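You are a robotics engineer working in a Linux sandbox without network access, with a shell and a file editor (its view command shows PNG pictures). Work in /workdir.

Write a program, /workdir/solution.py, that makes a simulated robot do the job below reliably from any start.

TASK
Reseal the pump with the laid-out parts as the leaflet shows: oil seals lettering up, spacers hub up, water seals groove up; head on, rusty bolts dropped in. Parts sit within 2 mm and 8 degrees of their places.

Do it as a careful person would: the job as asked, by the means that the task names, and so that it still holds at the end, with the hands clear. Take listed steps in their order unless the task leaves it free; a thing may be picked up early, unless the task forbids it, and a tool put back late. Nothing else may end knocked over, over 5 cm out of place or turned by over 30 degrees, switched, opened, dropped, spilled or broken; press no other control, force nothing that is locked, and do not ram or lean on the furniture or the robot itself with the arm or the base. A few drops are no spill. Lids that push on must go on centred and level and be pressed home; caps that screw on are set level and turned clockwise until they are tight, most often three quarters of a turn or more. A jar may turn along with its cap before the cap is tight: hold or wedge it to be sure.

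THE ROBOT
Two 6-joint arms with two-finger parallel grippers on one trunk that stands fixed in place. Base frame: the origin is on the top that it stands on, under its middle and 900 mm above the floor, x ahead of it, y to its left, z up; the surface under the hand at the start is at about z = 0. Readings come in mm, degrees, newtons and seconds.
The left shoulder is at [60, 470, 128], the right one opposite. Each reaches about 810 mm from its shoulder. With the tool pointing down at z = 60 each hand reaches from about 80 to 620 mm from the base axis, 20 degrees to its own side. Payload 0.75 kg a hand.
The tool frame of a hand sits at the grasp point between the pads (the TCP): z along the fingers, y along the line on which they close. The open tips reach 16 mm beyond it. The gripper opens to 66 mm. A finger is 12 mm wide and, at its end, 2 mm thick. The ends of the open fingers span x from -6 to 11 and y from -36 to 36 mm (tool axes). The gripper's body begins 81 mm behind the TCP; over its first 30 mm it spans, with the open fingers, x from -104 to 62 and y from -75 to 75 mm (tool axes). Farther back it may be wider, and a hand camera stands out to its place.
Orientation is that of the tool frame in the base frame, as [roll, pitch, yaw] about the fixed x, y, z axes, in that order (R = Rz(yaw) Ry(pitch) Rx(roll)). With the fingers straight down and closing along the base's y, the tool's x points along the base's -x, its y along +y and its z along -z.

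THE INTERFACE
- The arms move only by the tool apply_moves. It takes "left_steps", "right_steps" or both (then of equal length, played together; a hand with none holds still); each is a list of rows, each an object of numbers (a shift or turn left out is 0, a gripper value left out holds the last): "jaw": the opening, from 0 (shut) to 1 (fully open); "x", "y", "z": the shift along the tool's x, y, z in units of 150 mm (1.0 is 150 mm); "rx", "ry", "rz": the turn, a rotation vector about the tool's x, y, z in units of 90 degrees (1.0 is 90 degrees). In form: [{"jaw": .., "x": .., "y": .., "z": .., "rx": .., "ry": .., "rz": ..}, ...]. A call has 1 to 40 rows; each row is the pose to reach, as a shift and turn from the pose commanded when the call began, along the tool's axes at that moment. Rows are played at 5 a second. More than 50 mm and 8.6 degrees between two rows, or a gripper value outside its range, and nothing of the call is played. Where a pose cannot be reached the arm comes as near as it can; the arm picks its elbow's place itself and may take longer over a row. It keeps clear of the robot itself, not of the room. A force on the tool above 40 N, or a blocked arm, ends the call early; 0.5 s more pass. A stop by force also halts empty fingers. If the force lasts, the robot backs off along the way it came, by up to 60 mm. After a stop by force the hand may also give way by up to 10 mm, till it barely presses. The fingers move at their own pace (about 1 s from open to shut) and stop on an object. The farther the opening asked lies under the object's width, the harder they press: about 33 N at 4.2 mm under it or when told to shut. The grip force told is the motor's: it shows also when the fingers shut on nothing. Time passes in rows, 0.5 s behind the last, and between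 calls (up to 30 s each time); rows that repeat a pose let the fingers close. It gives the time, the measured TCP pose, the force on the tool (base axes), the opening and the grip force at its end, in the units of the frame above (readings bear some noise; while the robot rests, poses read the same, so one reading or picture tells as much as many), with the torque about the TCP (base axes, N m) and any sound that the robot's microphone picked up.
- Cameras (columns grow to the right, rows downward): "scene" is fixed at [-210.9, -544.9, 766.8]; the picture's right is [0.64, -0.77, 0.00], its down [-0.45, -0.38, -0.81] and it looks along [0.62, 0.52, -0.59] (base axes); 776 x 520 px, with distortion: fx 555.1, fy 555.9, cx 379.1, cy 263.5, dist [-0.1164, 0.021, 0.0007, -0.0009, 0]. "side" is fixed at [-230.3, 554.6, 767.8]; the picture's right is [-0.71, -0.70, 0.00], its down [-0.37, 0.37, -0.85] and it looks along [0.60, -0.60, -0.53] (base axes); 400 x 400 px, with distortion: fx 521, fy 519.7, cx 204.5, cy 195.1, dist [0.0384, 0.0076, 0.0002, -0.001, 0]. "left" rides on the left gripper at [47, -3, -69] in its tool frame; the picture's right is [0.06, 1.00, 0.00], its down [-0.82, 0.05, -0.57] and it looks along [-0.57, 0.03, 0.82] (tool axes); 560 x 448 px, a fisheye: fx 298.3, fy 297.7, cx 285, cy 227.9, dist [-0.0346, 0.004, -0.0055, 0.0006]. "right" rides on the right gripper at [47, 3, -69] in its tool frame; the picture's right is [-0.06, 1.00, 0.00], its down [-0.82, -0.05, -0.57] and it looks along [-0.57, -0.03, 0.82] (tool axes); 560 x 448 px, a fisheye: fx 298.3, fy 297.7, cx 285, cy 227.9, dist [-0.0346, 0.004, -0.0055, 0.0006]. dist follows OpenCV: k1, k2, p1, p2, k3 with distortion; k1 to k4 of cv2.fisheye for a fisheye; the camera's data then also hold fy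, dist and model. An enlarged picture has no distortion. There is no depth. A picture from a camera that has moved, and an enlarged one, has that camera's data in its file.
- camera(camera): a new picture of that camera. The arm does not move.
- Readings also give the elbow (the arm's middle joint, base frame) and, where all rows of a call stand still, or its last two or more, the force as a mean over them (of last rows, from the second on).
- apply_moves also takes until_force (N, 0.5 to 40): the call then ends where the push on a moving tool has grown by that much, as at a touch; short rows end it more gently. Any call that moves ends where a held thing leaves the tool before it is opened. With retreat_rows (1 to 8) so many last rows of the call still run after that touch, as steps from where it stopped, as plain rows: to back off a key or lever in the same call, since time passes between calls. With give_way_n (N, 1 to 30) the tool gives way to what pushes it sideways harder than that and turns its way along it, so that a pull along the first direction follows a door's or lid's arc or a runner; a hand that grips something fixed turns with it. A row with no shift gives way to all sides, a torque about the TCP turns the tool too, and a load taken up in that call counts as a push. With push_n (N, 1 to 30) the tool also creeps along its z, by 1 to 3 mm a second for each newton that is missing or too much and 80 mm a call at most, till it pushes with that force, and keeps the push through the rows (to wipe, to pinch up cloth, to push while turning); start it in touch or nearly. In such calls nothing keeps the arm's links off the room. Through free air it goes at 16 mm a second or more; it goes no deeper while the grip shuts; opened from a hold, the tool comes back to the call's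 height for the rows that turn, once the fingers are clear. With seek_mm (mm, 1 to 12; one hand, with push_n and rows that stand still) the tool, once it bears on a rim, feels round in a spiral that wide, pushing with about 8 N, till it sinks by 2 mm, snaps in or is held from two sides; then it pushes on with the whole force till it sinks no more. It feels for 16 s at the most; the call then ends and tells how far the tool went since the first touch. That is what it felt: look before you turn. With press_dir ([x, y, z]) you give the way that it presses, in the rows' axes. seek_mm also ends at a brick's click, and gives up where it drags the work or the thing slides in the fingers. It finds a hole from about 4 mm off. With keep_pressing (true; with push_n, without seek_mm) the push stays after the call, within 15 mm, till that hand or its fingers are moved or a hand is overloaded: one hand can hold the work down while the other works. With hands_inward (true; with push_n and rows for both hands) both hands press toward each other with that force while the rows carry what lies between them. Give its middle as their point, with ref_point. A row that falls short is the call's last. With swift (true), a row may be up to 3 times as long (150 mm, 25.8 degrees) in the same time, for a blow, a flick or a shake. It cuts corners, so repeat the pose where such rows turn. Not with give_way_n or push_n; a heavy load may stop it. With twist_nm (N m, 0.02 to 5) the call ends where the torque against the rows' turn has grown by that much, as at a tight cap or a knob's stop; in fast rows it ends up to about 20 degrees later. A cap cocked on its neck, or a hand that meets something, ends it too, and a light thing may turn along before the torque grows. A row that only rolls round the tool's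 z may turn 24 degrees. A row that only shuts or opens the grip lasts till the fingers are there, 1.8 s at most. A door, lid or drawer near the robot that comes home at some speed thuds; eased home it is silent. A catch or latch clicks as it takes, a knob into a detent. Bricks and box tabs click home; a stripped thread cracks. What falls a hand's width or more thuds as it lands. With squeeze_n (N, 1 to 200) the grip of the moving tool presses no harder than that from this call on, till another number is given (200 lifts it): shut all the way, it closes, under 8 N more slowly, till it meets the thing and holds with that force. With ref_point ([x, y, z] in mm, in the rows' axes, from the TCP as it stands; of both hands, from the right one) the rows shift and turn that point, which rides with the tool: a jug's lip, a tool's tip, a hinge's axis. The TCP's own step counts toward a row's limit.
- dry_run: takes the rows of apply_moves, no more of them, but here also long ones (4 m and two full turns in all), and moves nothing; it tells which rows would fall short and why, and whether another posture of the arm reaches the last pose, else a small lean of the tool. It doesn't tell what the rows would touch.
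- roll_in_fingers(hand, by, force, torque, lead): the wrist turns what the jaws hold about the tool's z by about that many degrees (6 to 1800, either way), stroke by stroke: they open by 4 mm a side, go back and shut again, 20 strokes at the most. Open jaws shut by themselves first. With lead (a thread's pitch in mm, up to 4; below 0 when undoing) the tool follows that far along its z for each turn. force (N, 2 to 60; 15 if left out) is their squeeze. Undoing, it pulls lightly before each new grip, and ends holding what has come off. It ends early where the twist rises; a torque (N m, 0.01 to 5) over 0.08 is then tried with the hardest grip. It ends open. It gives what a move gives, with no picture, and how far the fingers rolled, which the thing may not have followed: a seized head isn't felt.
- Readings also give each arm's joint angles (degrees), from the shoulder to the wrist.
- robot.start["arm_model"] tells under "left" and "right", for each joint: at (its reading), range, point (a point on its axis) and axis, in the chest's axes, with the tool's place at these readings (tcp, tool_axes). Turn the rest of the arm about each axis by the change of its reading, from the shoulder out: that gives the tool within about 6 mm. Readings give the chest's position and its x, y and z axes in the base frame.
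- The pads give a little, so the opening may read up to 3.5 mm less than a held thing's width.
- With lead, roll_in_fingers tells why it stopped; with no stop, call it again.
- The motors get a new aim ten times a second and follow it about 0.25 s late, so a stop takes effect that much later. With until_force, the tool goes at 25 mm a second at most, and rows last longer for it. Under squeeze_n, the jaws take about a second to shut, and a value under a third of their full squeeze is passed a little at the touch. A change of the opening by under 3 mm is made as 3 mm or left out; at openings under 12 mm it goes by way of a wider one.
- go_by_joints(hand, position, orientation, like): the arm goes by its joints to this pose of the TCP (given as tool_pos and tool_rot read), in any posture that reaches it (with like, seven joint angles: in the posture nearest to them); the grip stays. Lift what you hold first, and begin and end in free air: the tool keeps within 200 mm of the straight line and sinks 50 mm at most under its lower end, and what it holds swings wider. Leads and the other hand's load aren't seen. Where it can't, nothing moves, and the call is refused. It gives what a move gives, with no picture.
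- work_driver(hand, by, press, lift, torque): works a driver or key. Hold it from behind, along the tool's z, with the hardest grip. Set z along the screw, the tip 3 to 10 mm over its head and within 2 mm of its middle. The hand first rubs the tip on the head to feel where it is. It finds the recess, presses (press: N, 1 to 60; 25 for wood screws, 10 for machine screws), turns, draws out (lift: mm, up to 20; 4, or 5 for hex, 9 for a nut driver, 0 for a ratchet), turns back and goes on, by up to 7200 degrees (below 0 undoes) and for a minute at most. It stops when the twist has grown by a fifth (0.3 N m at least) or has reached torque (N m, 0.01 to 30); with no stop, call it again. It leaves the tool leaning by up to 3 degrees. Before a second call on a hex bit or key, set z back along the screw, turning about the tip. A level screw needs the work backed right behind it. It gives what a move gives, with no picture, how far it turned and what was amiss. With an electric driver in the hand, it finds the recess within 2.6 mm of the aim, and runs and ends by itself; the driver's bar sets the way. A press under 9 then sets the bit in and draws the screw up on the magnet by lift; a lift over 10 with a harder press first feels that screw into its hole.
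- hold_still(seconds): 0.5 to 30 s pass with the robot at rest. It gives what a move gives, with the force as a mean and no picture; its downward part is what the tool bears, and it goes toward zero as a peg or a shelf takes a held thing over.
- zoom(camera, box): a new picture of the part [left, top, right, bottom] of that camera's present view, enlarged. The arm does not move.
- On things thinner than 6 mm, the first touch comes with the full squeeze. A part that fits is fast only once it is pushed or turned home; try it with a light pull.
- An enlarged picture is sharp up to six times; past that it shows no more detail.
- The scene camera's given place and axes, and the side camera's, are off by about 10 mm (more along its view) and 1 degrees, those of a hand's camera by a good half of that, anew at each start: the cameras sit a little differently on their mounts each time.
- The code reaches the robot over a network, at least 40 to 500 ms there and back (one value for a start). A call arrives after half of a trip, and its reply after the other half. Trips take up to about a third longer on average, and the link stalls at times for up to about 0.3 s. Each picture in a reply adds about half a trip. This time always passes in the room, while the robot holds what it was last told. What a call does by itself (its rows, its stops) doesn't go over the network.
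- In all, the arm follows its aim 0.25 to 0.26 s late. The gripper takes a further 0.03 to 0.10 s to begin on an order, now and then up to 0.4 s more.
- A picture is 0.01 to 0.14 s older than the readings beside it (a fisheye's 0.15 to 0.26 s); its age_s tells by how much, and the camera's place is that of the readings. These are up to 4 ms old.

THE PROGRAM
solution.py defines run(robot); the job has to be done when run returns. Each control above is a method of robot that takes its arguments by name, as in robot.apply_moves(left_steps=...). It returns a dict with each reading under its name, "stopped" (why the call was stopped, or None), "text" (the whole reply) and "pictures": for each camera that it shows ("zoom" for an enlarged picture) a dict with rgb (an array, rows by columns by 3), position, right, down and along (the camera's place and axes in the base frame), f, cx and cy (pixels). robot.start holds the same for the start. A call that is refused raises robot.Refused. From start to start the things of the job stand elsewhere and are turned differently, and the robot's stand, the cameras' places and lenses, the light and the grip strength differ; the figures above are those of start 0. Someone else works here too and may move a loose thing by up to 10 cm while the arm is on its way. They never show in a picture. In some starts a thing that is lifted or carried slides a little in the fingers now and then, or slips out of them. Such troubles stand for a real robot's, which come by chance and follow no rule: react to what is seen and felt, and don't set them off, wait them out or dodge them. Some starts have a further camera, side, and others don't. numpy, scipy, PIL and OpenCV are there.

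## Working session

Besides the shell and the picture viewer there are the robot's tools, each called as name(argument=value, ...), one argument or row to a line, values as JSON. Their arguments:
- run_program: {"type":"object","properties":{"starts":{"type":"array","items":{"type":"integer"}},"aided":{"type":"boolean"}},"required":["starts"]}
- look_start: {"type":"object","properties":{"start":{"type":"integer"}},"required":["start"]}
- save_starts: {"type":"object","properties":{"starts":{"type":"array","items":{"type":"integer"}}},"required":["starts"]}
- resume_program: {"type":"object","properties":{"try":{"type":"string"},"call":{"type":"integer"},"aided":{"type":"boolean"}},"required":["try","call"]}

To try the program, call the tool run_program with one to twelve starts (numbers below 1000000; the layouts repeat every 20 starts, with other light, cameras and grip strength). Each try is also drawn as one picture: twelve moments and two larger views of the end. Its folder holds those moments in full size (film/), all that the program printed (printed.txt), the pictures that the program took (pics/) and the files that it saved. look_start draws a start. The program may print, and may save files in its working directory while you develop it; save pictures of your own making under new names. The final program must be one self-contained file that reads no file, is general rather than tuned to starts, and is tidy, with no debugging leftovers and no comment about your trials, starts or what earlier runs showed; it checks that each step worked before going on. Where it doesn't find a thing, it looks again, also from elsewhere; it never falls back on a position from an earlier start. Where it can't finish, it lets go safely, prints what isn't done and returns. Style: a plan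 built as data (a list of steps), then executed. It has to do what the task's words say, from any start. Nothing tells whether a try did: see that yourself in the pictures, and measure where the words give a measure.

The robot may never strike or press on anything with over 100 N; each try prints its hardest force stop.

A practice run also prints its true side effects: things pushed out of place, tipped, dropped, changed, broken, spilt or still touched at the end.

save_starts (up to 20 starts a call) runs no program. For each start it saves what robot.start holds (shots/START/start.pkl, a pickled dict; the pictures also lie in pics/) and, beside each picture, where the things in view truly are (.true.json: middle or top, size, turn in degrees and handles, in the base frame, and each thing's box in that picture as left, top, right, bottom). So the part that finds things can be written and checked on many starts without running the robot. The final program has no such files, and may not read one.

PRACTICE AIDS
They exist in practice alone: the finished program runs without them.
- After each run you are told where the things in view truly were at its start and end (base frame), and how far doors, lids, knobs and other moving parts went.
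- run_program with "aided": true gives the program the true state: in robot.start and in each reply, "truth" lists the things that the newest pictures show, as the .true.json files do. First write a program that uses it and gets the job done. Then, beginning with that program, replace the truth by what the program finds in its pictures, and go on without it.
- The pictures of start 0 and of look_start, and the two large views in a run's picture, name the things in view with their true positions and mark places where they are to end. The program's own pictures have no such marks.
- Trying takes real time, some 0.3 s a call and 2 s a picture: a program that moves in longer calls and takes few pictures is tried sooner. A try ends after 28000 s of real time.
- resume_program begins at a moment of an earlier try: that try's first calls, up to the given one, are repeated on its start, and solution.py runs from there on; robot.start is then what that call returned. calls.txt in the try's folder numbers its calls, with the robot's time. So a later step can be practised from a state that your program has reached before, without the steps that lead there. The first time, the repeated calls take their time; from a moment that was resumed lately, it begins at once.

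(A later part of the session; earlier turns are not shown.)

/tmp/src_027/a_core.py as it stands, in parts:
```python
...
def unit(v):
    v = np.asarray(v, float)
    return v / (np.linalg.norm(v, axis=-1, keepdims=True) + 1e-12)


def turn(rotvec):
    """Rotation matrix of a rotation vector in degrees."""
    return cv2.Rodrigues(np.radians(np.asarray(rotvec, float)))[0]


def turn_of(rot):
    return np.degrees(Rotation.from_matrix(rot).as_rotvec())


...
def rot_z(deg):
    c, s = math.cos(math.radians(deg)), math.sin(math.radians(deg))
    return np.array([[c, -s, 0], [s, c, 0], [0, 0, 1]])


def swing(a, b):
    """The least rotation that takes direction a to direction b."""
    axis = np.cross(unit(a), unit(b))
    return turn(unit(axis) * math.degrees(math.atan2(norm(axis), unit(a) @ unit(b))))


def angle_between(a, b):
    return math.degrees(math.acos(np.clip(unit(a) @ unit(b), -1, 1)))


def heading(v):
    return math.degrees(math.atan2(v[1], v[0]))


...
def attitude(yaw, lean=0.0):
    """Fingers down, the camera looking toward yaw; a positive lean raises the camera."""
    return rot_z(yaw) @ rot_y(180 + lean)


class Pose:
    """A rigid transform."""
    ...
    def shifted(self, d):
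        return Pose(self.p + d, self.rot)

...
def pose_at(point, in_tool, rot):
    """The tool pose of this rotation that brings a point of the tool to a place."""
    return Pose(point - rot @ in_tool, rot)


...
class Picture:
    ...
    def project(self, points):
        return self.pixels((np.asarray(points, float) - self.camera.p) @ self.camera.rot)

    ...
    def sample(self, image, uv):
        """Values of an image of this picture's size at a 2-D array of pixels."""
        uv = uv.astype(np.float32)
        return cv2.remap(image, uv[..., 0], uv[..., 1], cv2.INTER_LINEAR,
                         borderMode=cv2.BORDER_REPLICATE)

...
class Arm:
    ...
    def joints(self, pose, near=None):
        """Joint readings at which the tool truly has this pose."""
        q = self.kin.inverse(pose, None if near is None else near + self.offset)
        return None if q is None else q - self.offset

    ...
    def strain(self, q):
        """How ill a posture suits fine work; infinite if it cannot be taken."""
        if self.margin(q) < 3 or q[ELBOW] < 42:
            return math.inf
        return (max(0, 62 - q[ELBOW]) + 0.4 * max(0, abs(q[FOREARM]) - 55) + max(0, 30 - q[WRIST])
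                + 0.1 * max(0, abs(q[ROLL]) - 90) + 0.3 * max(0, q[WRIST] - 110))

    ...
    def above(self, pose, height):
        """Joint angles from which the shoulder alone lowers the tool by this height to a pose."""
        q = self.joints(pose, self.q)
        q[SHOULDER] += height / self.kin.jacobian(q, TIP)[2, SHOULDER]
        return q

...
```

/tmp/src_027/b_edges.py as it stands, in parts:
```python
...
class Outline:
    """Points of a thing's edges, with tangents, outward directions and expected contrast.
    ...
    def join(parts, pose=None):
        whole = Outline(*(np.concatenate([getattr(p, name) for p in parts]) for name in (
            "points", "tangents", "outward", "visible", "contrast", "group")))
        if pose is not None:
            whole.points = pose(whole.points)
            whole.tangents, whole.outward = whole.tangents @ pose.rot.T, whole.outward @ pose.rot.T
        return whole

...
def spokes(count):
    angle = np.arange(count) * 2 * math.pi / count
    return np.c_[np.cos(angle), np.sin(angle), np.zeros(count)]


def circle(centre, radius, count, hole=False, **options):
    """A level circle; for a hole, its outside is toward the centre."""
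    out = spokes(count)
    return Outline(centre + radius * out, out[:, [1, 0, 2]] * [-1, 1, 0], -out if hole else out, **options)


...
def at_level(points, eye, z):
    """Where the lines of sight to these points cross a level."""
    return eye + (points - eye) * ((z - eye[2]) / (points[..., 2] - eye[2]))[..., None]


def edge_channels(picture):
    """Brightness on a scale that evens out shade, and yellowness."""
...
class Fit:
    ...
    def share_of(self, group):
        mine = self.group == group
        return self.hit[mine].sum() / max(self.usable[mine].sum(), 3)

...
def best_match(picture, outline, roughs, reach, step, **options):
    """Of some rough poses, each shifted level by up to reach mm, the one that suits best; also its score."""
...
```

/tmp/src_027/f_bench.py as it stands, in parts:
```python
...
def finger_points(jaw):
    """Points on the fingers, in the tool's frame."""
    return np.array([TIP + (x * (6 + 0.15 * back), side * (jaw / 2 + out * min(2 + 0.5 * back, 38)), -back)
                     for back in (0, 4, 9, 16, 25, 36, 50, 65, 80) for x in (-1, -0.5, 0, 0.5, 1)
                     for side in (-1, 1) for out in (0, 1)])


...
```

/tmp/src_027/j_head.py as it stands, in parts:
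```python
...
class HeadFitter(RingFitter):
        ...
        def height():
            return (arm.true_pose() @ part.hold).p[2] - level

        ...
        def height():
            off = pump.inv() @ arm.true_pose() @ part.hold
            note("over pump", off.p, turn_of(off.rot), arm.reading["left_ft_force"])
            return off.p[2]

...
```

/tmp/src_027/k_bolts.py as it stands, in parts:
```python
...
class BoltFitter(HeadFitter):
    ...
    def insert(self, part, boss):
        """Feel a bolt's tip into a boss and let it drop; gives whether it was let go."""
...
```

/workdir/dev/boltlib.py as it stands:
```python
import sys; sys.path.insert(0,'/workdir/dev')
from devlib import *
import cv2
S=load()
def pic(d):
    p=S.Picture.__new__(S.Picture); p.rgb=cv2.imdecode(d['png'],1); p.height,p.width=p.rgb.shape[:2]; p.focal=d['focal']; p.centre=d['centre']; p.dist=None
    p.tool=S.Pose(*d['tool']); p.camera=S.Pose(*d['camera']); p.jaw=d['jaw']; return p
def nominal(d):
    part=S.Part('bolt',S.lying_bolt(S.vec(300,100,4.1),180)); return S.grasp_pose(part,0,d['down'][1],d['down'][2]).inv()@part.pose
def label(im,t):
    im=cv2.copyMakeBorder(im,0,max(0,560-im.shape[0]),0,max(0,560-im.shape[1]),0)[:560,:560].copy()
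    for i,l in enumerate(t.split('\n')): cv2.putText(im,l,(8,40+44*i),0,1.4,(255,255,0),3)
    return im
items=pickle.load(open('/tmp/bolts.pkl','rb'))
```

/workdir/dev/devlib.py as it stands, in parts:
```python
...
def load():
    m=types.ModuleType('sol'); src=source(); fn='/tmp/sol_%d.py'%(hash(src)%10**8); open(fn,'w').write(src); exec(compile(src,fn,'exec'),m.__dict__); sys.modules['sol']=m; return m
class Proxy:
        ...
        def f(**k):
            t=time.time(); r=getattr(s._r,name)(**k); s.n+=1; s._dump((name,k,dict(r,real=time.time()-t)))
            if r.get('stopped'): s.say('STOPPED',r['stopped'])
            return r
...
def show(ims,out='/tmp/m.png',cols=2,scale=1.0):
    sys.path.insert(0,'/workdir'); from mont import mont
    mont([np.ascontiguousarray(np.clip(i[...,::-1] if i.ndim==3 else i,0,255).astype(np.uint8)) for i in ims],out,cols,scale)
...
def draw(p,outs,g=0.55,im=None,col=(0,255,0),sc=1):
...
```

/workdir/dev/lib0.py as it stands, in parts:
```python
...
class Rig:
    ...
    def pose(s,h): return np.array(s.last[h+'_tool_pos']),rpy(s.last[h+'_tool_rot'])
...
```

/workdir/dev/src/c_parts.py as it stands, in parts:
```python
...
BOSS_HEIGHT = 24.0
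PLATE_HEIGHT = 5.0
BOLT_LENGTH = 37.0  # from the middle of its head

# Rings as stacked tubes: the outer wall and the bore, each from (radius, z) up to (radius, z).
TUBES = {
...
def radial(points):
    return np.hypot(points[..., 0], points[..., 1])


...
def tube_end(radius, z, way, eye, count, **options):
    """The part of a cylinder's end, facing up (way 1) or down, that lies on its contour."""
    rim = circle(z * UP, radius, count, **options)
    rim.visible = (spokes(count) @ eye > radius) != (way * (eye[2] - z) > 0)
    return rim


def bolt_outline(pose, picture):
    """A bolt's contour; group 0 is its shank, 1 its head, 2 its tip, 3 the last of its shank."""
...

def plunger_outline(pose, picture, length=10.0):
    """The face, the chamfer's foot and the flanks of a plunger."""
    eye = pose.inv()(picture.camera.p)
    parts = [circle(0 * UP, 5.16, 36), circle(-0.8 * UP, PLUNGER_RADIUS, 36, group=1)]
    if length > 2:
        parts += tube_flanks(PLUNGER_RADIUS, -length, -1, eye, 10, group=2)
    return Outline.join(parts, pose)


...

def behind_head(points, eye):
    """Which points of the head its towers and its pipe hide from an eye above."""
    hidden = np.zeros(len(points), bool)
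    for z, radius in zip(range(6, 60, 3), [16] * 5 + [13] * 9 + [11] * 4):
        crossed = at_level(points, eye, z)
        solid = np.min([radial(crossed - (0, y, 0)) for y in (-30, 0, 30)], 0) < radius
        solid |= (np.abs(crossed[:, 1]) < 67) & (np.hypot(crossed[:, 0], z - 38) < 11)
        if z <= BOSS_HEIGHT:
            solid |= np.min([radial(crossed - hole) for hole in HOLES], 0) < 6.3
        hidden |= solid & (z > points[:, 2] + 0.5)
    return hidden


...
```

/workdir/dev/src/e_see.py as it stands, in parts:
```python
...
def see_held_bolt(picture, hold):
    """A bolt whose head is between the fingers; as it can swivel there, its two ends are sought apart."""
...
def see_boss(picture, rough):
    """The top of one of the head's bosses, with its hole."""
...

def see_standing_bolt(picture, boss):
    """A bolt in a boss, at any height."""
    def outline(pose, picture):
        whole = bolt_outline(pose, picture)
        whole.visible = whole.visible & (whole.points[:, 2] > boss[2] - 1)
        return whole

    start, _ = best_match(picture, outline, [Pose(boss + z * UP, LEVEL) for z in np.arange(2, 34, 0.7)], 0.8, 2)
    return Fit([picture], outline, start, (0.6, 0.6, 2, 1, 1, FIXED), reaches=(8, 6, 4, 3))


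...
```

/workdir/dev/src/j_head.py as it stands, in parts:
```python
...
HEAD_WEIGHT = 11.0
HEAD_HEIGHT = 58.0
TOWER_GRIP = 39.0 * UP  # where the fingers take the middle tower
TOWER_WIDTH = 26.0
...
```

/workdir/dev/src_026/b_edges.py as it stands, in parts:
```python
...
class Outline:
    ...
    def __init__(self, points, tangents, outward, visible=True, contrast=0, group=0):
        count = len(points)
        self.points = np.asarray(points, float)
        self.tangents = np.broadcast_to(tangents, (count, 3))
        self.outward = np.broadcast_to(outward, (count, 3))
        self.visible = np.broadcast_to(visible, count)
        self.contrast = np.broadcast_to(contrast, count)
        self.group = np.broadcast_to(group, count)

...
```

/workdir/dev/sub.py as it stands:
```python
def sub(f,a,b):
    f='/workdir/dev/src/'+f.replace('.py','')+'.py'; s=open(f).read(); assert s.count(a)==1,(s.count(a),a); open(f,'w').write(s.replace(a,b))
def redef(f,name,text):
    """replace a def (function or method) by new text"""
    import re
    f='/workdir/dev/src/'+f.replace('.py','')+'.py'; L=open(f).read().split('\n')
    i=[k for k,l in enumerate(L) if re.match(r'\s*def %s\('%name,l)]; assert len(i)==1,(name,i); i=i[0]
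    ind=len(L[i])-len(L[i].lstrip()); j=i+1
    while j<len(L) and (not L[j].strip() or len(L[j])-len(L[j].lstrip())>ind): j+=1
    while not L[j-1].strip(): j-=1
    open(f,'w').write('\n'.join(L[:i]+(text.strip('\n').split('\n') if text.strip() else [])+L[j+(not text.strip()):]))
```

View /tmp/m.png

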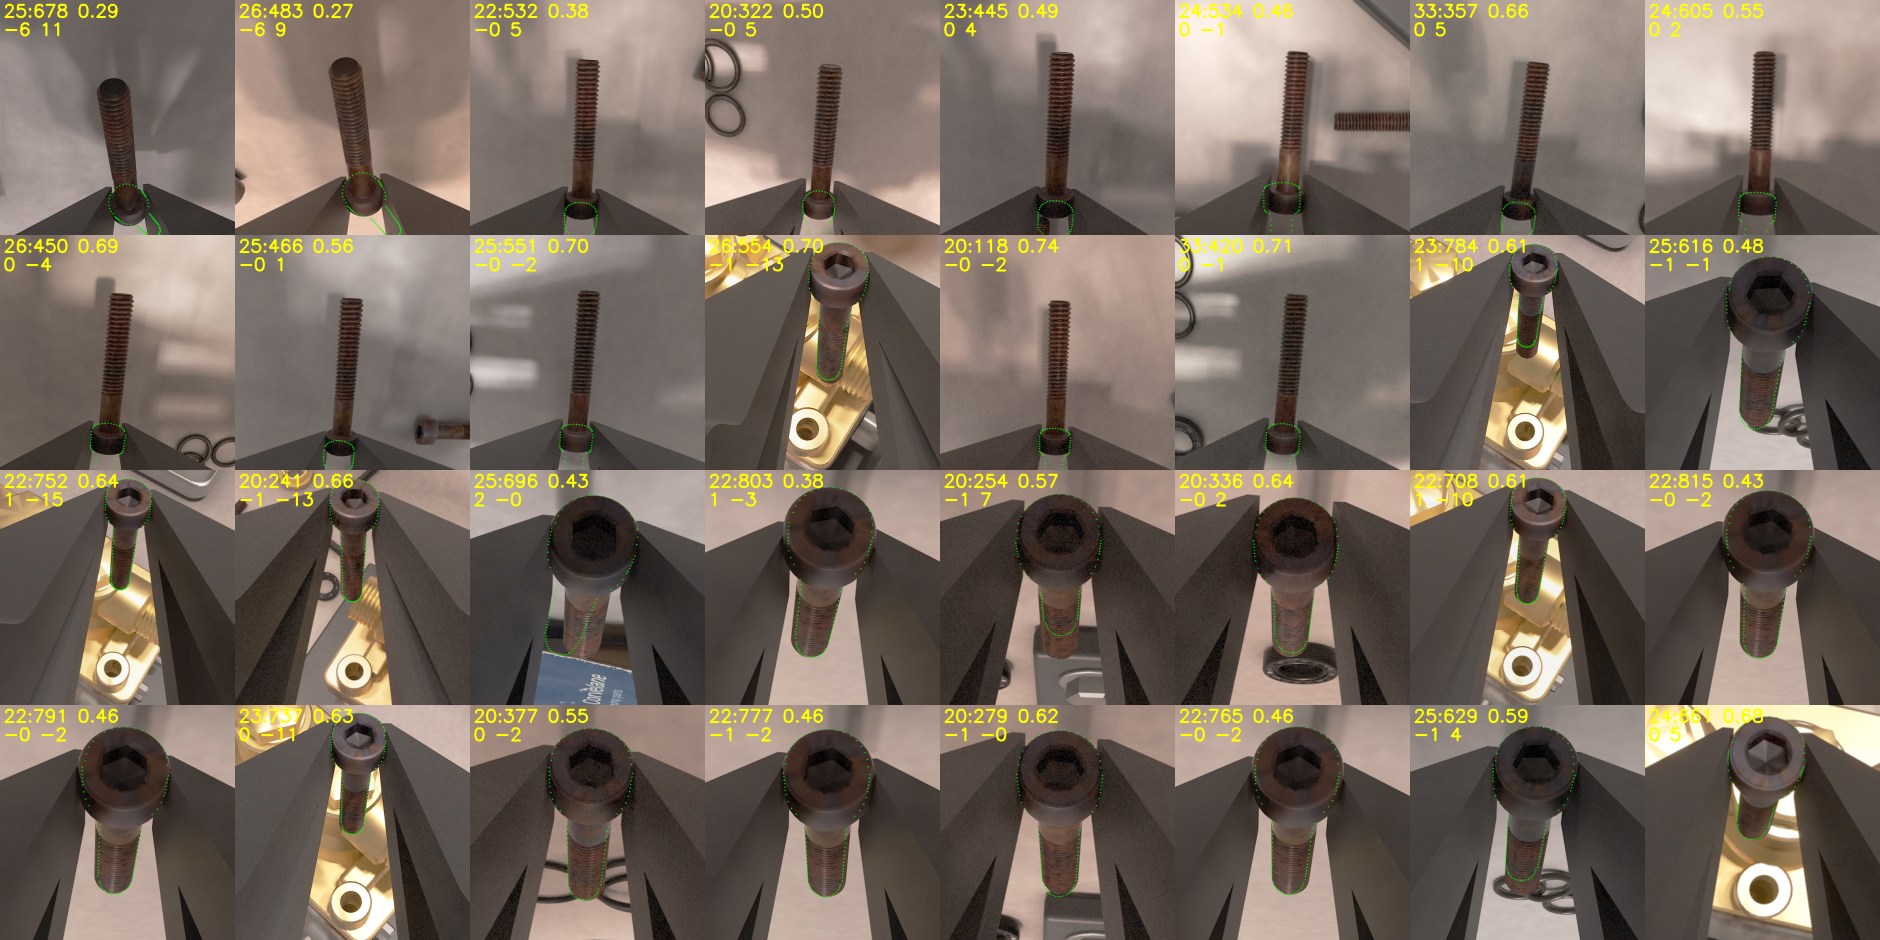

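```bash
cd /workdir; cat > /tmp/a.py <<'EOF'
import sys; sys.path.insert(0,"/workdir/dev")
from boltlib import *
import re
np.set_printoptions(precision=1)
ims=[]; last=None; hold=None; cnt=0
def ring(pose,picture): return S.Outline.join([S.circle(0*S.UP,3.3,36,contrast=1),S.circle(0*S.UP,5.8,48,group=1)],pose)
for d in items:
    if d['down'][1]>-35: continue
    if d['kind']=='hold':
        p=pic(d); f=S.see_held_bolt(p,nominal(d)); hold=p.tool.inv()@f.pose; cnt=0
        if d['next'].split('] ',1)[1].startswith('boss'):
            h=d['head']; boss=S.Pose(h[:3],S.rot_z(h[3]))(S.HOLES[d['idx']]+24*S.UP); boss=S.see_boss(p,S.Pose(boss,S.LEVEL)).pose.p; h0=hold
    if d['kind']=='tip':
        cnt+=1
        v=[float(x) for x in re.findall(r'-?\d+\.\d*',d['text'])]; read=np.array(v[3:6])
        p=pic(d); f=S.see_held_bolt(p,hold); hold=p.tool.inv()@f.pose
        b=S.Fit([p],ring,S.Pose(boss,S.LEVEL),(1,1,.3,.01,.01,.01),reaches=(16,12,8,6,4,3),yellow=1,least=0.04)
        tip=f.pose(-37*S.UP); ahead=S.unit(p.tool.rot[:,2]*[1,1,0]); A=np.array([ahead,np.cross(S.UP,ahead),S.UP])
        on=S.at_level(tip,p.camera.p,b.pose.p[2]); free=p.tool(h0(-37*S.UP))
        if cnt<=2: print(d['s'],d['n'],'hd %4.0f'%S.heading(ahead),'read',A@read,'new',A@(free-boss),'seen',(A@(on-b.pose.p))[:2],'tipz %.1f'%(tip[2]-b.pose.p[2]),'boss moved',(A@(b.pose.p-boss))[:2],'%.2f'%b.share_of(1),'swivel %.1f'%S.turn_of(hold.rot@h0.rot.T)[1],'head',hold.p-h0.p)
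EOF
python /tmp/a.py
```

```text
20 147 hd -149 read [-0.5  1.3 -1.4] new [-0.6  1.4 -0.5] seen [-1.3  1.7] tipz -0.3 boss moved [-0.4  0. ] 0.53 swivel -1.2 head [ 0.1 -0.  -0.3]
20 152 hd -149 read [-0.4  1.  -1.4] new [-0.9  0.8 -0.4] seen [-2.1  1.2] tipz 0.1 boss moved [ 0.1 -0.1] 0.39 swivel -1.1 head [ 0.2 -0.  -0.7]
20 198 hd -149 read [-0.5  0.5 -1.7] new [-0.3  0.4 -0.7] seen [-1.1  0.8] tipz -0.5 boss moved [-0.1 -0.1] 0.57 swivel -0.7 head [ 0.1 -0.  -0.3]
20 207 hd -149 read [-0.8  0.5 -1.6] new [-1.1  0.4 -0.7] seen [-1.5  1.2] tipz -0.4 boss moved [-0.3 -0.3] 0.46 swivel -0.4 head [ 0.1 -0.1 -0.4]
20 284 hd -149 read [  0.   -0.4 -11. ] new [-0.5 -0.4 -9.3] seen [-0.9 -0.6] tipz -9.3 boss moved [-0.4  0.1] 0.35 swivel 4.4 head [-0.   0.1  0.2]
20 309 hd   22 read [ -1.2   0.2 -10. ] new [ -0.9   0.4 -10. ] seen [-0.9 -0.1] tipz -9.4 boss moved [-0.3  0.6] 0.39 swivel 5.5 head [ 0.2 -0.1 -0.6]
20 348 hd   22 read [-0.6  0.2 -7.9] new [-0.8 -0.1 -6.6] seen [-0.8 -0.2] tipz -6.3 boss moved [-0.3 -0.1] 0.39 swivel 3.3 head [ 0.1 -0.1 -0.4]
20 386 hd   22 read [ 1.1 -0.3 -1.7] new [ 1.3 -0.8 -1.7] seen [-0.9 -0.1] tipz -1.5 boss moved [-0.1 -0.1] 0.43 swivel -2.5 head [ 0.1  0.  -0.2]
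20 394 hd   21 read [ 1.5 -1.8 -2. ] new [ 1.7 -2.1 -1.6] seen [-2.  -0.6] tipz -0.9 boss moved [-0.2 -0. ] 0.54 swivel -5.1 head [ 0.3 -0.  -0.5]
33 151 hd -130 read [ 0.4  0.9 -1. ] new [-0.2  0.7  1.6] seen [-0.6  0. ] tipz 1.1 boss moved [-0.6 -0.1] 0.55 swivel -2.1 head [-0.4 -0.   0.4]
33 155 hd -130 read [ 0.9  0.4 -1.2] new [0.2 0.2 1.4] seen [-1.2 -1.1] tipz 0.7 boss moved [-0.5 -0.3] 0.42 swivel -4.1 head [-0.3 -0.   0.8]
33 204 hd -129 read [-0.3  0.3 -1.5] new [-1.5  0.   1.3] seen [-0.8  0.2] tipz 1.8 boss moved [-0.3 -0. ] 0.56 swivel -0.2 head [ 0.3 -0.1 -0.6]
33 209 hd -129 read [-0.7  1.1 -1.6] new [-1.8  1.1  1.3] seen [-2.   1.9] tipz 2.3 boss moved [-0.  -0.2] 0.51 swivel -0.8 head [ 0.6 -0.1 -1.2]
33 309 hd   31 read [ 1.6 -1.3  0.1] new [ 1.1 -0.9  1. ] seen [-0.8  0.5] tipz 1.0 boss moved [-0.2  0.1] 0.66 swivel -3.7 head [-0. -0.  0.]
33 318 hd   30 read [ 1.  -1.1  0.1] new [ 0.5 -0.9  0.7] seen [-3.2 -0.1] tipz 1.2 boss moved [-0.2 -0.1] 0.60 swivel -6.3 head [ 0.1 -0.1 -0.4]
33 378 hd   30 read [ 1.  -0.6 -2.7] new [-0.4 -0.5 -1.5] seen [-3.5 -1. ] tipz -1.2 boss moved [-0.2  0.5] 0.44 swivel -4.3 head [ 0.   0.1 -0.2]
33 382 hd   30 read [ 1.  -0.3 -2.8] new [-0.3 -0.4 -1.7] seen [-4.9 -0.8] tipz -1.2 boss moved [0.  0.4] 0.44 swivel -6.4 head [ 0.1  0.  -0.4]
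33 447 hd   22 read [ 1.  -0.5 -1.5] new [ 0.1 -0.6 -0.3] seen [-1.4  0.5] tipz -0.2 boss moved [-0.2 -0.4] 0.53 swivel -2.6 head [ 0.1  0.  -0.1]
33 456 hd   22 read [ 1.3 -0.6 -1.4] new [ 0.4 -0.6 -0.2] seen [-3.2  0.9] tipz 0.2 boss moved [-0.1 -0.2] 0.45 swivel -5.8 head [ 0.1  0.  -0.2]
22 654 hd   30 read [ 0.8 -0.6 -2.2] new [ 0.5 -1.3 -2.3] seen [-1.1 -0.6] tipz -2.0 boss moved [-0.4 -0.3] 0.49 swivel -1.7 head [ 0.1 -0.  -0.3]
22 663 hd   30 read [ 0.8 -1.6 -2.3] new [ 0.9 -2.1 -2.2] seen [-1.9 -1.4] tipz -1.7 boss moved [-0.1 -0.1] 0.43 swivel -3.0 head [ 0.2 -0.1 -0.6]
22 716 hd   30 read [ 0.8 -0.9 -2.5] new [ 0.8 -1.2 -2.4] seen [-1.5 -0.5] tipz -2.3 boss moved [-0.2 -0.7] 0.60 swivel -2.1 head [ 0.1  0.  -0.2]
22 724 hd   30 read [ 0.3 -0.3 -2.7] new [ 0.2 -0.4 -2.5] seen [-2.1  0.8] tipz -2.1 boss moved [-0.4 -0.6] 0.52 swivel -2.4 head [ 0.2 -0.  -0.4]
22 827 hd   31 read [-0.6 -0.2 -3.4] new [ 0.1 -0.3 -5.8] seen [-1.8  0. ] tipz -5.9 boss moved [-0.5 -0.3] 0.38 swivel -0.3 head [-0.1  0.  -0. ]
23 470 hd -140 read [-1.1  0.3 -3.1] new [-1.5  0.6 -1.3] seen [-1.7  0.2] tipz -1.2 boss moved [-0.1 -0.3] 0.47 swivel 0.3 head [-0.   0.  -0.2]
23 476 hd -140 read [ 0.1  1.  -3.1] new [-0.7  1.2 -1.5] seen [-1.3  1.3] tipz -1.9 boss moved [-0.2 -0.2] 0.38 swivel -0.2 head [-0.4  0.   0.1]
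23 520 hd -140 read [-0.7  0.2 -2.9] new [-1.1  0.2 -1.8] seen [-1.9 -0.1] tipz -1.6 boss moved [-0.4 -0.2] 0.39 swivel -1.3 head [ 0.2 -0.  -0. ]
23 529 hd -140 read [-0.4  0.5 -3.1] new [-0.9  0.6 -1.7] seen [-1.6  1.1] tipz -1.9 boss moved [-0.1 -0.5] 0.25 swivel -0.4 head [-0.1  0.   0.1]
23 569 hd -140 read [-0.  -0.1 -5.7] new [-0.2  0.1 -4.3] seen [-1.1  0.3] tipz -3.9 boss moved [-0.2 -0. ] 0.38 swivel 0.7 head [ 0.2 -0.  -0.4]
23 588 hd -159 read [-0.  -0.4 -3.5] new [-0.3 -0.1 -3.4] seen [-0.6 -0.5] tipz -3.3 boss moved [-0.5 -0.1] 0.38 swivel 0.3 head [ 0.1 -0.2 -0. ]
23 623 hd   31 read [ 0.9  0.4 -1.7] new [ 0.6  0.7 -1. ] seen [-0.8  1.1] tipz -0.7 boss moved [-0.3 -0.2] 0.47 swivel -2.0 head [ 0.   0.1 -0.4]
23 629 hd   30 read [ 0.1 -1.4 -1.7] new [-0.3 -0.8 -1. ] seen [-2.3 -0.6] tipz -0.5 boss moved [ 0.1 -0.3] 0.35 swivel -2.0 head [ 0.3  0.  -0.6]
23 679 hd   30 read [-0.1 -0.9 -1.4] new [-0.  -0.4 -1.1] seen [-0.6 -0.7] tipz -0.8 boss moved [-0.2 -0.2] 0.50 swivel -0.2 head [ 0.1  0.2 -0.4]
23 688 hd   30 read [ 0.2  0.  -1.7] new [ 0.4  0.2 -1. ] seen [-0.8 -0.2] tipz -0.5 boss moved [-0.2 -0.2] 0.49 swivel -1.0 head [ 0.2 -0.  -0.7]
23 742 hd   40 read [-0.5 -0.6 -1.6] new [-0.2 -0.8 -1.1] seen [-1.  -0.4] tipz -0.9 boss moved [-0.1 -0.4] 0.54 swivel -0.5 head [ 0.1  0.2 -0.3]
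23 748 hd   40 read [-0.2 -0.3 -1.4] new [-0.6 -0.3 -1.2] seen [-1.   0.3] tipz -0.8 boss moved [-0.3 -0.1] 0.50 swivel -0.0 head [ 0.2 -0.1 -0.6]
23 804 hd   21 read [-1.2  0.5 -5.9] new [-0.7 -0.2 -5.7] seen [-1.1 -0.1] tipz -5.7 boss moved [-0.1 -0. ] 0.42 swivel 1.7 head [-0.  -0.   0.1]
24 449 hd -169 read [-1.2  0.4 -5.1] new [-11.9   3.2  -0.2] seen [-11.6   3.6] tipz -0.1 boss moved [-0.3 -0.5] 0.41 swivel -0.0 head [ 0. -0. -0.]
24 558 hd   10 read [ 2.3 -1.1  3.1] new [ 1.4 -1.3  4.1] seen [ 3.3 -1.2] tipz 4.1 boss moved [-0.4  0.2] 0.34 swivel -0.1 head [ 0.2 -0.   0.3]
24 567 hd    9 read [ 2.  -2.9  3. ] new [ 1.6 -3.2  3.6] seen [-2.1 -2.5] tipz 3.7 boss moved [ 0.  -0.2] 0.37 swivel -7.8 head [0.1 0.1 0.3]
24 630 hd   22 read [-0.3 -0.5 -4.9] new [-0.9 -0.3 -3. ] seen [-0.9  0.5] tipz -3.0 boss moved [-0.1 -0.4] 0.47 swivel 1.1 head [ 0. -0.  0.]
24 670 hd   12 read [-0.6  0.3 -5.7] new [-10.8   0.9  -3.7] seen [-10.8   1.1] tipz -3.8 boss moved [ 0.1 -0.1] 0.37 swivel 0.1 head [-0.1  0.   0. ]
25 490 hd -150 read [-0.5 -0.1 -4.4] new [-0.7  0.9 -3.6] seen [-0.8  0.1] tipz -3.2 boss moved [-0.4 -0. ] 0.46 swivel 1.7 head [ 0.1 -0.  -0.5]
25 509 hd -139 read [-0.4 -0.1 -3.1] new [-0.6  0.2 -2.1] seen [-1.5  0.2] tipz -1.9 boss moved [-0.3  0.3] 0.58 swivel -0.5 head [ 0.  -0.  -0.2]
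25 513 hd -139 read [-0.2 -0.2 -3.1] new [-0.3  0.1 -2.1] seen [-1.1  0.6] tipz -1.6 boss moved [-0.2  0.3] 0.60 swivel 0.2 head [ 0.2 -0.1 -0.6]
25 586 hd   23 read [-0.4  0.1 -7.1] new [-0.7  0.5 -6.3] seen [-0.8  0.5] tipz -6.4 boss moved [-0.3  0.5] 0.37 swivel 3.3 head [-0.  -0.   0.2]
25 639 hd   32 read [ 1.3 -1.5 -1.2] new [ 1.5 -1.5 -1. ] seen [-3.5 -1.5] tipz -0.3 boss moved [-0.2 -0. ] 0.32 swivel -7.7 head [ 0.2  0.1 -0.4]
25 648 hd   32 read [ 1.2 -2.2 -1.7] new [ 1.4 -2.2 -1.5] seen [-5.2 -1.4] tipz -0.1 boss moved [-0.1 -0.1] 0.35 swivel -9.8 head [ 0.4  0.1 -0.8]
26 470 hd -151 read [-0.3 -0.6 -4.2] new [-1.2 -0.  -1.5] seen [-0.9 -0.4] tipz -1.2 boss moved [-0.5  0. ] 0.52 swivel 0.6 head [ 0.1 -0.  -0.3]
26 502 hd -142 read [ 1.7  0.1 -0.6] new [ 2.1  0.2 -0.1] seen [-0.2 -0.9] tipz 0.1 boss moved [ 0.3 -0. ] 0.58 swivel -3.2 head [ 0.1  0.1 -0. ]
26 506 hd -141 read [ 0.5  0.8 -0.5] new [ 0.6  0.8 -0.3] seen [-2.3 -1.1] tipz 0.1 boss moved [-0.2  0.3] 0.37 swivel -4.8 head [ 0.2  0.1 -0.2]
26 579 hd -139 read [-0.4  0.8 -1. ] new [-2.5  2.2 -0.2] seen [-3.3  1.2] tipz -0.1 boss moved [ 0.1 -0.1] 0.45 swivel -1.0 head [ 0.   0.  -0.1]
26 588 hd -139 read [ 1.4  1.  -1.2] new [-0.9  2.  -0.4] seen [-3.2  1.5] tipz -0.0 boss moved [-0.  -0.3] 0.41 swivel -3.4 head [ 0.1 -0.  -0.2]
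```

```bash
cd /workdir; cat > /tmp/e.py <<'EOF'
import sys; sys.path.insert(0,'/workdir/dev')
from sub import *
redef('c_parts','behind_head','''
def gap_to_head(points, boss_height=BOSS_HEIGHT):
    """How far points in the head's frame lie outside its towers, its pipe and its bosses."""
    x, y, z = np.moveaxis(points, -1, 0)
    tower = np.hypot(x, np.minimum(np.abs(y), np.abs(np.abs(y) - 30)))
    boss = np.min([radial(points - hole) for hole in HOLES], 0)
    gaps = [np.maximum(tower - radius, z - top) for radius, top in ((16, 19), (13, 46), (11, HEAD_HEIGHT))]
    gaps += [np.maximum(np.hypot(x, z - 38) - 11, np.abs(y) - 67), np.maximum(boss - 6.3, z - boss_height - 0.5)]
    return np.min(gaps, 0)


def behind_head(points, eye):
    """Which points of the head its upper parts hide from an eye above."""
    return np.any([(gap_to_head(at_level(points, eye, z)) < 0) & (z > points[:, 2] + 0.5) for z in range(6, 60, 3)], 0)
''')
sub('c_parts','PLATE_HEIGHT = 5.0\n','PLATE_HEIGHT = 5.0\nHEAD_HEIGHT = 58.0\n')
sub('j_head','HEAD_HEIGHT = 58.0\n','')
EOF
python /tmp/e.py; cat > /tmp/a.py <<'EOF'
import sys; sys.path.insert(0,"/workdir/dev")
from boltlib import *
from sol import *
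np.set_printoptions(precision=0)
w=pickle.load(open('runs/027_start23/ck_h.pkl','rb')); arm=w.left
hold=nominal(dict(down=('left',-35,0))); print(hold.p,-hold.rot[:,2])
def tip_pose(point,hd,tilt):
    ahead=rot_z(hd)[:,0]; rot=rot_z(hd)@swing(attitude(0)@hold.rot[:,2],UP)@attitude(0)
    if (rot[:,2]@ahead)<0: rot=rot_z(180)@rot
    return pose_at(point,hold(-37*UP),turn(ahead*tilt)@rot)
for y in (160,310):
  head=Pose(vec(390,y,82),np.eye(3))
  for i in range(5):
    boss=head(HOLES[i]+24*UP); print('y',y,HOLES[i])
    for hd in list(range(-150,-60,15))+list(range(0,61,15)):
        row=[]
        for z,t,jaw in ((-11,0,18),(0,20,10),(0,-20,10)):
            P=tip_pose(boss+z*UP,hd,t); q=arm.joints(P)
            pts=P(np.r_[finger_points(jaw)]); g=gap_to_head(head.inv()(pts),40).min()
            b=P(hold(np.outer(np.linspace(-15,3,5),UP))); g=min(g,gap_to_head(head.inv()(b)).min()-5) if t else g
            row.append('%4.0f g%3.0f'%(min(99,arm.strain(q)),g)+(' '+str(q) if t==0 else ''))
        if y==160 and i in(0,1,4) or y==310 and i in (1,3): print('  ',hd,' | '.join(row))
EOF
python /tmp/a.py
```

```text
[ 5.  0. 12.] [-1. -0.  1.]
y 160 [ 22. -54.   0.]
   -150   99 g  3 [ 29.  52.  39.  48. 113.  70.] |    0 g  1 |   99 g  9
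   -135    1 g  3 [27. 40. 61. 49. 96. 71.] |    0 g -1 |   99 g  9
   -120    0 g  1 [26. 31. 77. 53. 81. 75.] |    2 g -3 |    7 g  9
   -105    1 g -3 [26. 23. 91. 58. 66. 78.] |    5 g -5 |    1 g  9
   -90    3 g -4 [ 29.  16. 102.  63.  51.  83.] |    7 g -2 |    3 g  9
   -75    5 g -3 [ 33.  10. 110.  67.  35.  90.] |   22 g  0 |    6 g  8
   0    3 g -4 [ 63.  16. 101. -61.  53. -79.] |    2 g  7 |    7 g -5
   15    1 g -1 [ 65.  23.  90. -56.  68. -75.] |    1 g  9 |    4 g -5
   30    0 g -1 [ 65.  32.  76. -52.  83. -71.] |    9 g  9 |    2 g -2
   45    3 g -2 [ 64.  41.  59. -48.  98. -68.] |   99 g  9 |    0 g -0
   60   99 g -2 [ 62.  53.  36. -47. 115. -67.] |   99 g  9 |    0 g  1
y 160 [22. 54.  0.]
   -150    1 g  3 [ 19.  39.  63.  40. 112.  54.] |    0 g  3 |   99 g  9
   -135    0 g  3 [ 16.  31.  76.  45. 100.  59.] |    0 g  2 |    7 g  9
   -120    0 g  3 [14. 24. 89. 50. 87. 64.] |    1 g  1 |    0 g  9
   -105    0 g  1 [ 13.  16. 101.  55.  75.  68.] |    4 g  0 |    0 g  9
   -90    2 g -1 [ 13.   9. 112.  61.  61.  73.] |    6 g -0 |    1 g  9
   -75    5 g -2 [ 16.   2. 121.  67.  47.  78.] |    9 g  0 |    4 g  9
   0    5 g -4 [ 54.   1. 122. -68.  43. -76.] |    4 g -5 |   14 g  7
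   15    3 g -4 [ 58.   8. 114. -62.  58. -70.] |    1 g  0 |    7 g  5
   30    0 g -4 [ 59.  15. 103. -56.  72. -66.] |    0 g  2 |    4 g  2
   45    0 g -2 [ 58.  22.  92. -50.  85. -61.] |    0 g  6 |    1 g  2
   60    0 g -3 [ 56.  30.  79. -45.  97. -57.] |    3 g  6 |    0 g  1
y 160 [-22. -54.   0.]
y 160 [-22.  54.   0.]
y 160 [-22.   0.   0.]
   -150    0 g -7 [ 26.  35.  71.  43. 104.  57.] |    0 g  3 |   16 g -1
   -135    0 g -8 [24. 27. 84. 48. 92. 62.] |    0 g  6 |    0 g -4
   -120    0 g -7 [22. 19. 96. 53. 80. 66.] |    2 g  7 |    0 g -7
   -105    1 g -5 [ 22.  12. 107.  59.  66.  71.] |    5 g  9 |    0 g -8
   -90    4 g -4 [ 24.   5. 117.  65.  52.  76.] |    8 g  9 |    3 g -6
   -75    6 g -4 [ 29.  -1. 125.  71.  37.  83.] |   23 g  9 |    6 g -5
   0    4 g  3 [ 66.   5. 117. -64.  53. -73.] |    2 g  5 |    8 g  5
   15    1 g  3 [ 68.  12. 107. -58.  67. -68.] |    0 g  3 |    5 g  7
   30    0 g  3 [ 68.  19.  96. -52.  80. -63.] |    0 g  1 |    2 g  9
   45    0 g  0 [ 66.  27.  84. -47.  92. -59.] |    0 g -1 |    0 g  9
   60    0 g -1 [ 64.  35.  71. -42. 105. -54.] |   16 g -4 |    0 g  9
y 310 [ 22. -54.   0.]
y 310 [22. 54.  0.]
   -150    2 g  3 [  2.  33.  73.  29. 117.  37.] |    0 g  3 |   99 g  9
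   -135    0 g  3 [ -2.  28.  82.  35. 108.  44.] |    0 g  2 |    3 g  9
   -120    0 g  3 [-6. 22. 92. 41. 99. 50.] |    0 g  1 |    0 g  9
   -105    0 g  1 [ -9.  15. 102.  47.  89.  56.] |    0 g  0 |    0 g  9
   -90    0 g -1 [-11.   8. 113.  53.  78.  61.] |    2 g -0 |    0 g  9
   -75    2 g -2 [-11.   1. 122.  59.  67.  66.] |    5 g  0 |    0 g  9
   0   14 g -4 [ 30. -18. 142. -74.  24. -86.] |    8 g -5 |   99 g  7
   15    6 g -4 [ 38. -12. 137. -70.  42. -74.] |    4 g  0 |   16 g  5
   30    3 g -4 [ 43.  -5. 129. -64.  57. -67.] |    1 g  2 |    7 g  2
   45    1 g -2 [ 44.   3. 120. -57.  69. -61.] |    0 g  6 |    4 g  2
   60    0 g -3 [ 43.  10. 110. -51.  81. -56.] |    0 g  6 |    2 g  1
y 310 [-22. -54.   0.]
y 310 [-22.  54.   0.]
   -150    0 g -1 [  2.  25.  87.  28. 112.  34.] |    0 g  9 |    3 g -2
   -135    0 g -2 [ -2.  20.  95.  34. 104.  41.] |    0 g  9 |    2 g -0
   -120    0 g -2 [ -6.  14. 104.  40.  96.  47.] |    0 g  9 |    0 g  1
   -105    0 g -2 [-10.   8. 113.  46.  87.  53.] |    0 g  9 |    0 g  0
   -90    0 g -1 [-12.   1. 122.  52.  78.  58.] |    2 g  9 |    0 g -0
   -75    2 g  1 [-13.  -6. 131.  59.  67.  64.] |    5 g  9 |    0 g  0
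   0    6 g  3 [ 37. -26. 149. -70.  30. -86.] |    6 g  6 |   99 g  7
   15    5 g  3 [ 46. -18. 143. -67.  48. -72.] |    3 g  2 |    7 g  9
   30    2 g  3 [ 50. -10. 135. -61.  62. -63.] |    1 g  1 |    6 g  9
   45    0 g  3 [ 50.  -2. 127. -55.  73. -57.] |    0 g -1 |    3 g  9
   60    0 g  1 [ 48.   5. 117. -48.  83. -52.] |    0 g -3 |    0 g  9
y 310 [-22.   0.   0.]
```

```bash
cd /workdir; cat > /tmp/e.py <<'EOF'
import sys; sys.path.insert(0,'/workdir/dev')
from sub import *
sub('c_parts','def plunger_outline(','''def boss_outline(pose, picture, height=None):
    """The top of a boss (group 4 is its hole, 5 its rim), with a bolt whose head is at a height above it."""
    eye = pose.inv()(picture.camera.p)
    rims = Outline.join([circle(0 * UP, 3.3, 36, contrast=1, group=4), circle(0 * UP, 5.8, 36, group=5)])
    if height is None:
        return Outline.join([rims], pose)
    for z in np.arange(0, height + 3.1):
        rims.visible &= radial(at_level(rims.points, eye, z)) > (5.2 if z >= height - 3 else 3.1)
    if height <= BOLT_DOWN:
        rims = Outline.join([rims, tube_end(4.95, 0, -1, eye, 36, contrast=1, group=4)])
    bolt = bolt_outline(pose.shifted(height * UP), picture)
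    bolt.visible &= bolt.points[:, 2] > pose.p[2] + 0.5
    return Outline.join([Outline.join([rims], pose), bolt])


def plunger_outline(''')
sub('c_parts','BOLT_LENGTH = 37.0  # from the middle of its head\n','''BOLT_LENGTH = 37.0  # from the middle of its head
BOLT_DOWN, BOLT_HIGH = 3.0, 13.0  # its head above the boss: dropped in, or standing on the pump's top
''')
redef('e_see','see_boss','''
def see_boss(picture, rough, reach, height=None):
    """The top of one of the head's bosses: empty, or with a bolt whose head is at this height."""
    outline = partial(boss_outline, height=height)
    start, _ = best_match(picture, outline, [Pose(rough, LEVEL)], reach, 2, yellow=1)
    return Fit([picture], outline, start, (1, 1, 0.3, 1.5, 1.5, FIXED), reaches=(8, 6, 4, 3), yellow=1, least=0.04)
''')
redef('e_see','see_standing_bolt','''
def yellowness(picture, points):
    """Bright glare counts as yellow, for only brass shows it."""
    light, yellow = picture.sample(edge_channels(picture), picture.project(points)[None])[0].T
    return np.where(light > 215, 0.3, yellow)
''')
EOF
python /tmp/e.py; cat > /tmp/a.py <<'EOF'
import sys; sys.path.insert(0,"/workdir/dev")
from boltlib import *
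from sol import *
ims=[]
for d in items:
    if d['kind']=='result':
        p=pic(d); h=d['head']; boss=Pose(h[:3],rot_z(h[3]))(HOLES[d['idx']]+24*UP)
        F={z:see_boss(p,boss,4.5,z) for z in (None,3,13)}
        ye={z:np.median(yellowness(p,F[z].pose(4*spokes(24)+((z+3) if z else 0)*UP))) for z in F}
        z=max(F,key=lambda z:F[z].share)
        print(d['s'],d['n'],' | '.join('%s %.2f ev %3.0f y %.2f'%(z,f.share,2*f.hit.sum()-f.usable.sum(),ye[z]) for z,f in F.items()),'slant %.0f'%angle_between(p.camera.p-boss,UP))
        ims.append(label(draw(p,boss_outline(F[z].pose,p,z)),'%d:%d %s'%(d['s'],d['n'],z)))
show(ims,'/tmp/m.png',7,0.42)
EOF
python /tmp/a.py
```

```text
Traceback (most recent call last):
  File "/tmp/a.py", line 8, in <module>
    F={z:see_boss(p,boss,4.5,z) for z in (None,3,13)}
         ~~~~~~~~^^^^^^^^^^^^^^
  File "/tmp/sol_9949232.py", line 1280, in see_boss
    start, _ = best_match(picture, outline, [Pose(rough, LEVEL)], reach, 2, yellow=1)
               ~~~~~~~~~~^^^^^^^^^^^^^^^^^^^^^^^^^^^^^^^^^^^^^^^^^^^^^^^^^^^^^^^^^^^^
  File "/tmp/sol_9949232.py", line 841, in best_match
    scores, shifts = shift_scores(picture, outline(rough, picture), reach * scale, step, **options)
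                                           ~~~~~~~^^^^^^^^^^^^^^^^
  File "/tmp/sol_9949232.py", line 954, in boss_outline
    rims.visible &= radial(at_level(rims.points, eye, z)) > (5.2 if z >= height - 3 else 3.1)
ValueError: output array is read-only
```

View /tmp/m.png

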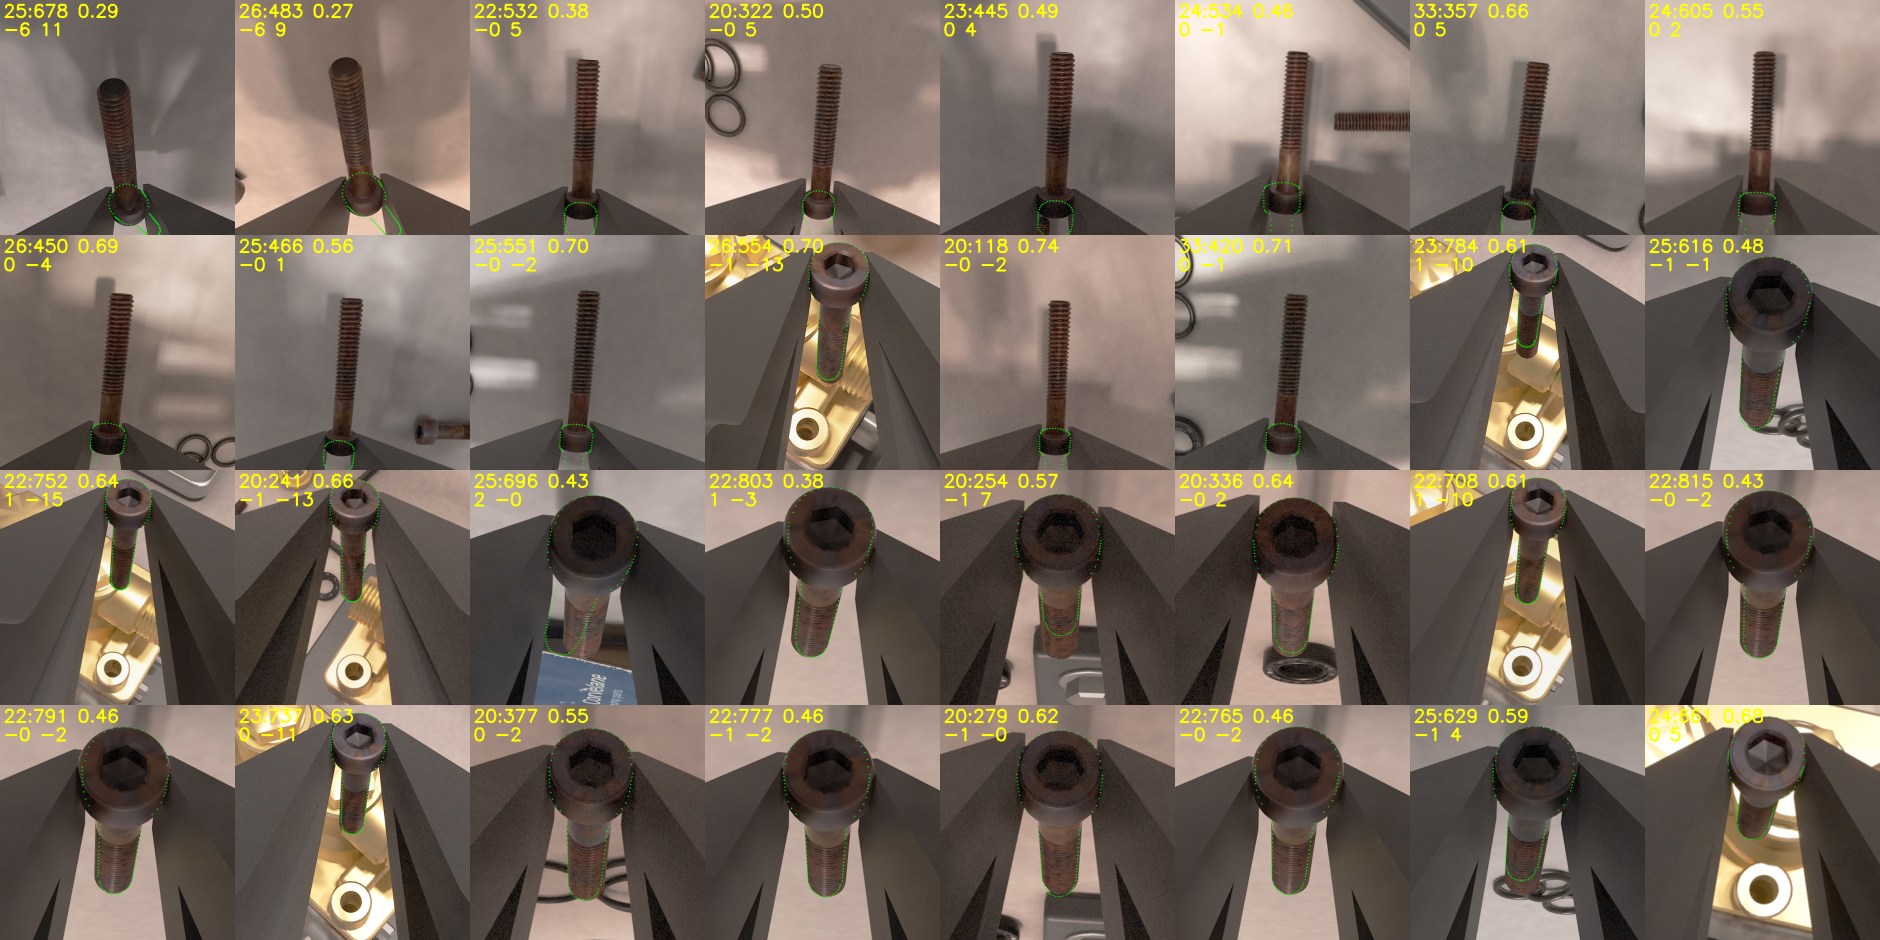

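```bash
cd /workdir; python - <<'EOF'
import sys; sys.path.insert(0,'/workdir/dev')
from sub import *
sub('b_edges','self.visible = np.broadcast_to(visible, count)','self.visible = np.broadcast_to(visible, count).copy()')
EOF
python /tmp/a.py
```

```text
20 288 None 0.48 ev  -3 y 0.19 | 3 0.39 ev -15 y 0.03 | 13 0.53 ev   4 y 0.04 slant 23
20 313 None 0.60 ev  14 y 0.07 | 3 0.44 ev  -9 y 0.07 | 13 0.59 ev  14 y 0.07 slant 22
20 352 None 0.44 ev  -9 y 0.08 | 3 0.74 ev  33 y 0.08 | 13 0.42 ev -11 y 0.24 slant 22
20 438 None 0.46 ev  -6 y 0.27 | 3 0.33 ev -23 y 0.31 | 13 0.44 ev  -9 y 0.28 slant 25
33 346 None 0.38 ev -18 y 0.11 | 3 0.35 ev -20 y 0.23 | 13 0.40 ev -14 y 0.34 slant 21
33 411 None 0.39 ev -16 y 0.30 | 3 0.30 ev -27 y 0.22 | 13 0.34 ev -23 y 0.27 slant 20
33 489 None 0.42 ev -12 y 0.30 | 3 0.32 ev -25 y 0.30 | 13 0.36 ev -22 y 0.28 slant 22
22 831 None 0.54 ev   6 y 0.27 | 3 0.35 ev -20 y 0.11 | 13 0.45 ev  -7 y 0.17 slant 21
23 573 None 0.59 ev  13 y 0.01 | 3 0.55 ev   7 y 0.03 | 13 0.57 ev  10 y 0.02 slant 21
23 592 None 0.47 ev  -4 y 0.04 | 3 0.45 ev  -7 y 0.01 | 13 0.43 ev -10 y 0.04 slant 18
23 808 None 0.55 ev   7 y -0.01 | 3 0.58 ev  11 y -0.01 | 13 0.69 ev  28 y -0.00 slant 19
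24 453 None 0.49 ev  -2 y 0.30 | 3 0.30 ev -28 y 0.30 | 13 0.33 ev -20 y 0.30 slant 7
24 593 None 0.42 ev -12 y 0.30 | 3 0.41 ev -12 y 0.30 | 13 0.36 ev -21 y 0.32 slant 20
24 634 None 0.52 ev   4 y 0.07 | 3 0.50 ev   1 y 0.07 | 13 0.44 ev  -8 y 0.06 slant 18
24 674 None 0.40 ev -14 y 0.30 | 3 0.38 ev -17 y 0.28 | 13 0.38 ev -14 y 0.30 slant 8
25 494 None 0.61 ev  16 y 0.20 | 3 0.35 ev -21 y 0.01 | 13 0.60 ev  17 y -0.00 slant 24
25 543 None 0.60 ev  14 y 0.20 | 3 0.57 ev   9 y 0.04 | 13 0.50 ev  -1 y 0.03 slant 24
25 590 None 0.39 ev -16 y 0.16 | 3 0.42 ev -10 y 0.04 | 13 0.41 ev -13 y 0.04 slant 25
25 669 None 0.39 ev -16 y 0.19 | 3 0.30 ev -26 y 0.19 | 13 0.45 ev  -7 y 0.24 slant 20
26 474 None 0.53 ev   5 y 0.04 | 3 0.56 ev   9 y 0.05 | 13 0.46 ev  -6 y 0.04 slant 20
26 615 None 0.44 ev  -8 y 0.30 | 3 0.40 ev -14 y 0.30 | 13 0.41 ev -14 y 0.30 slant 18
```

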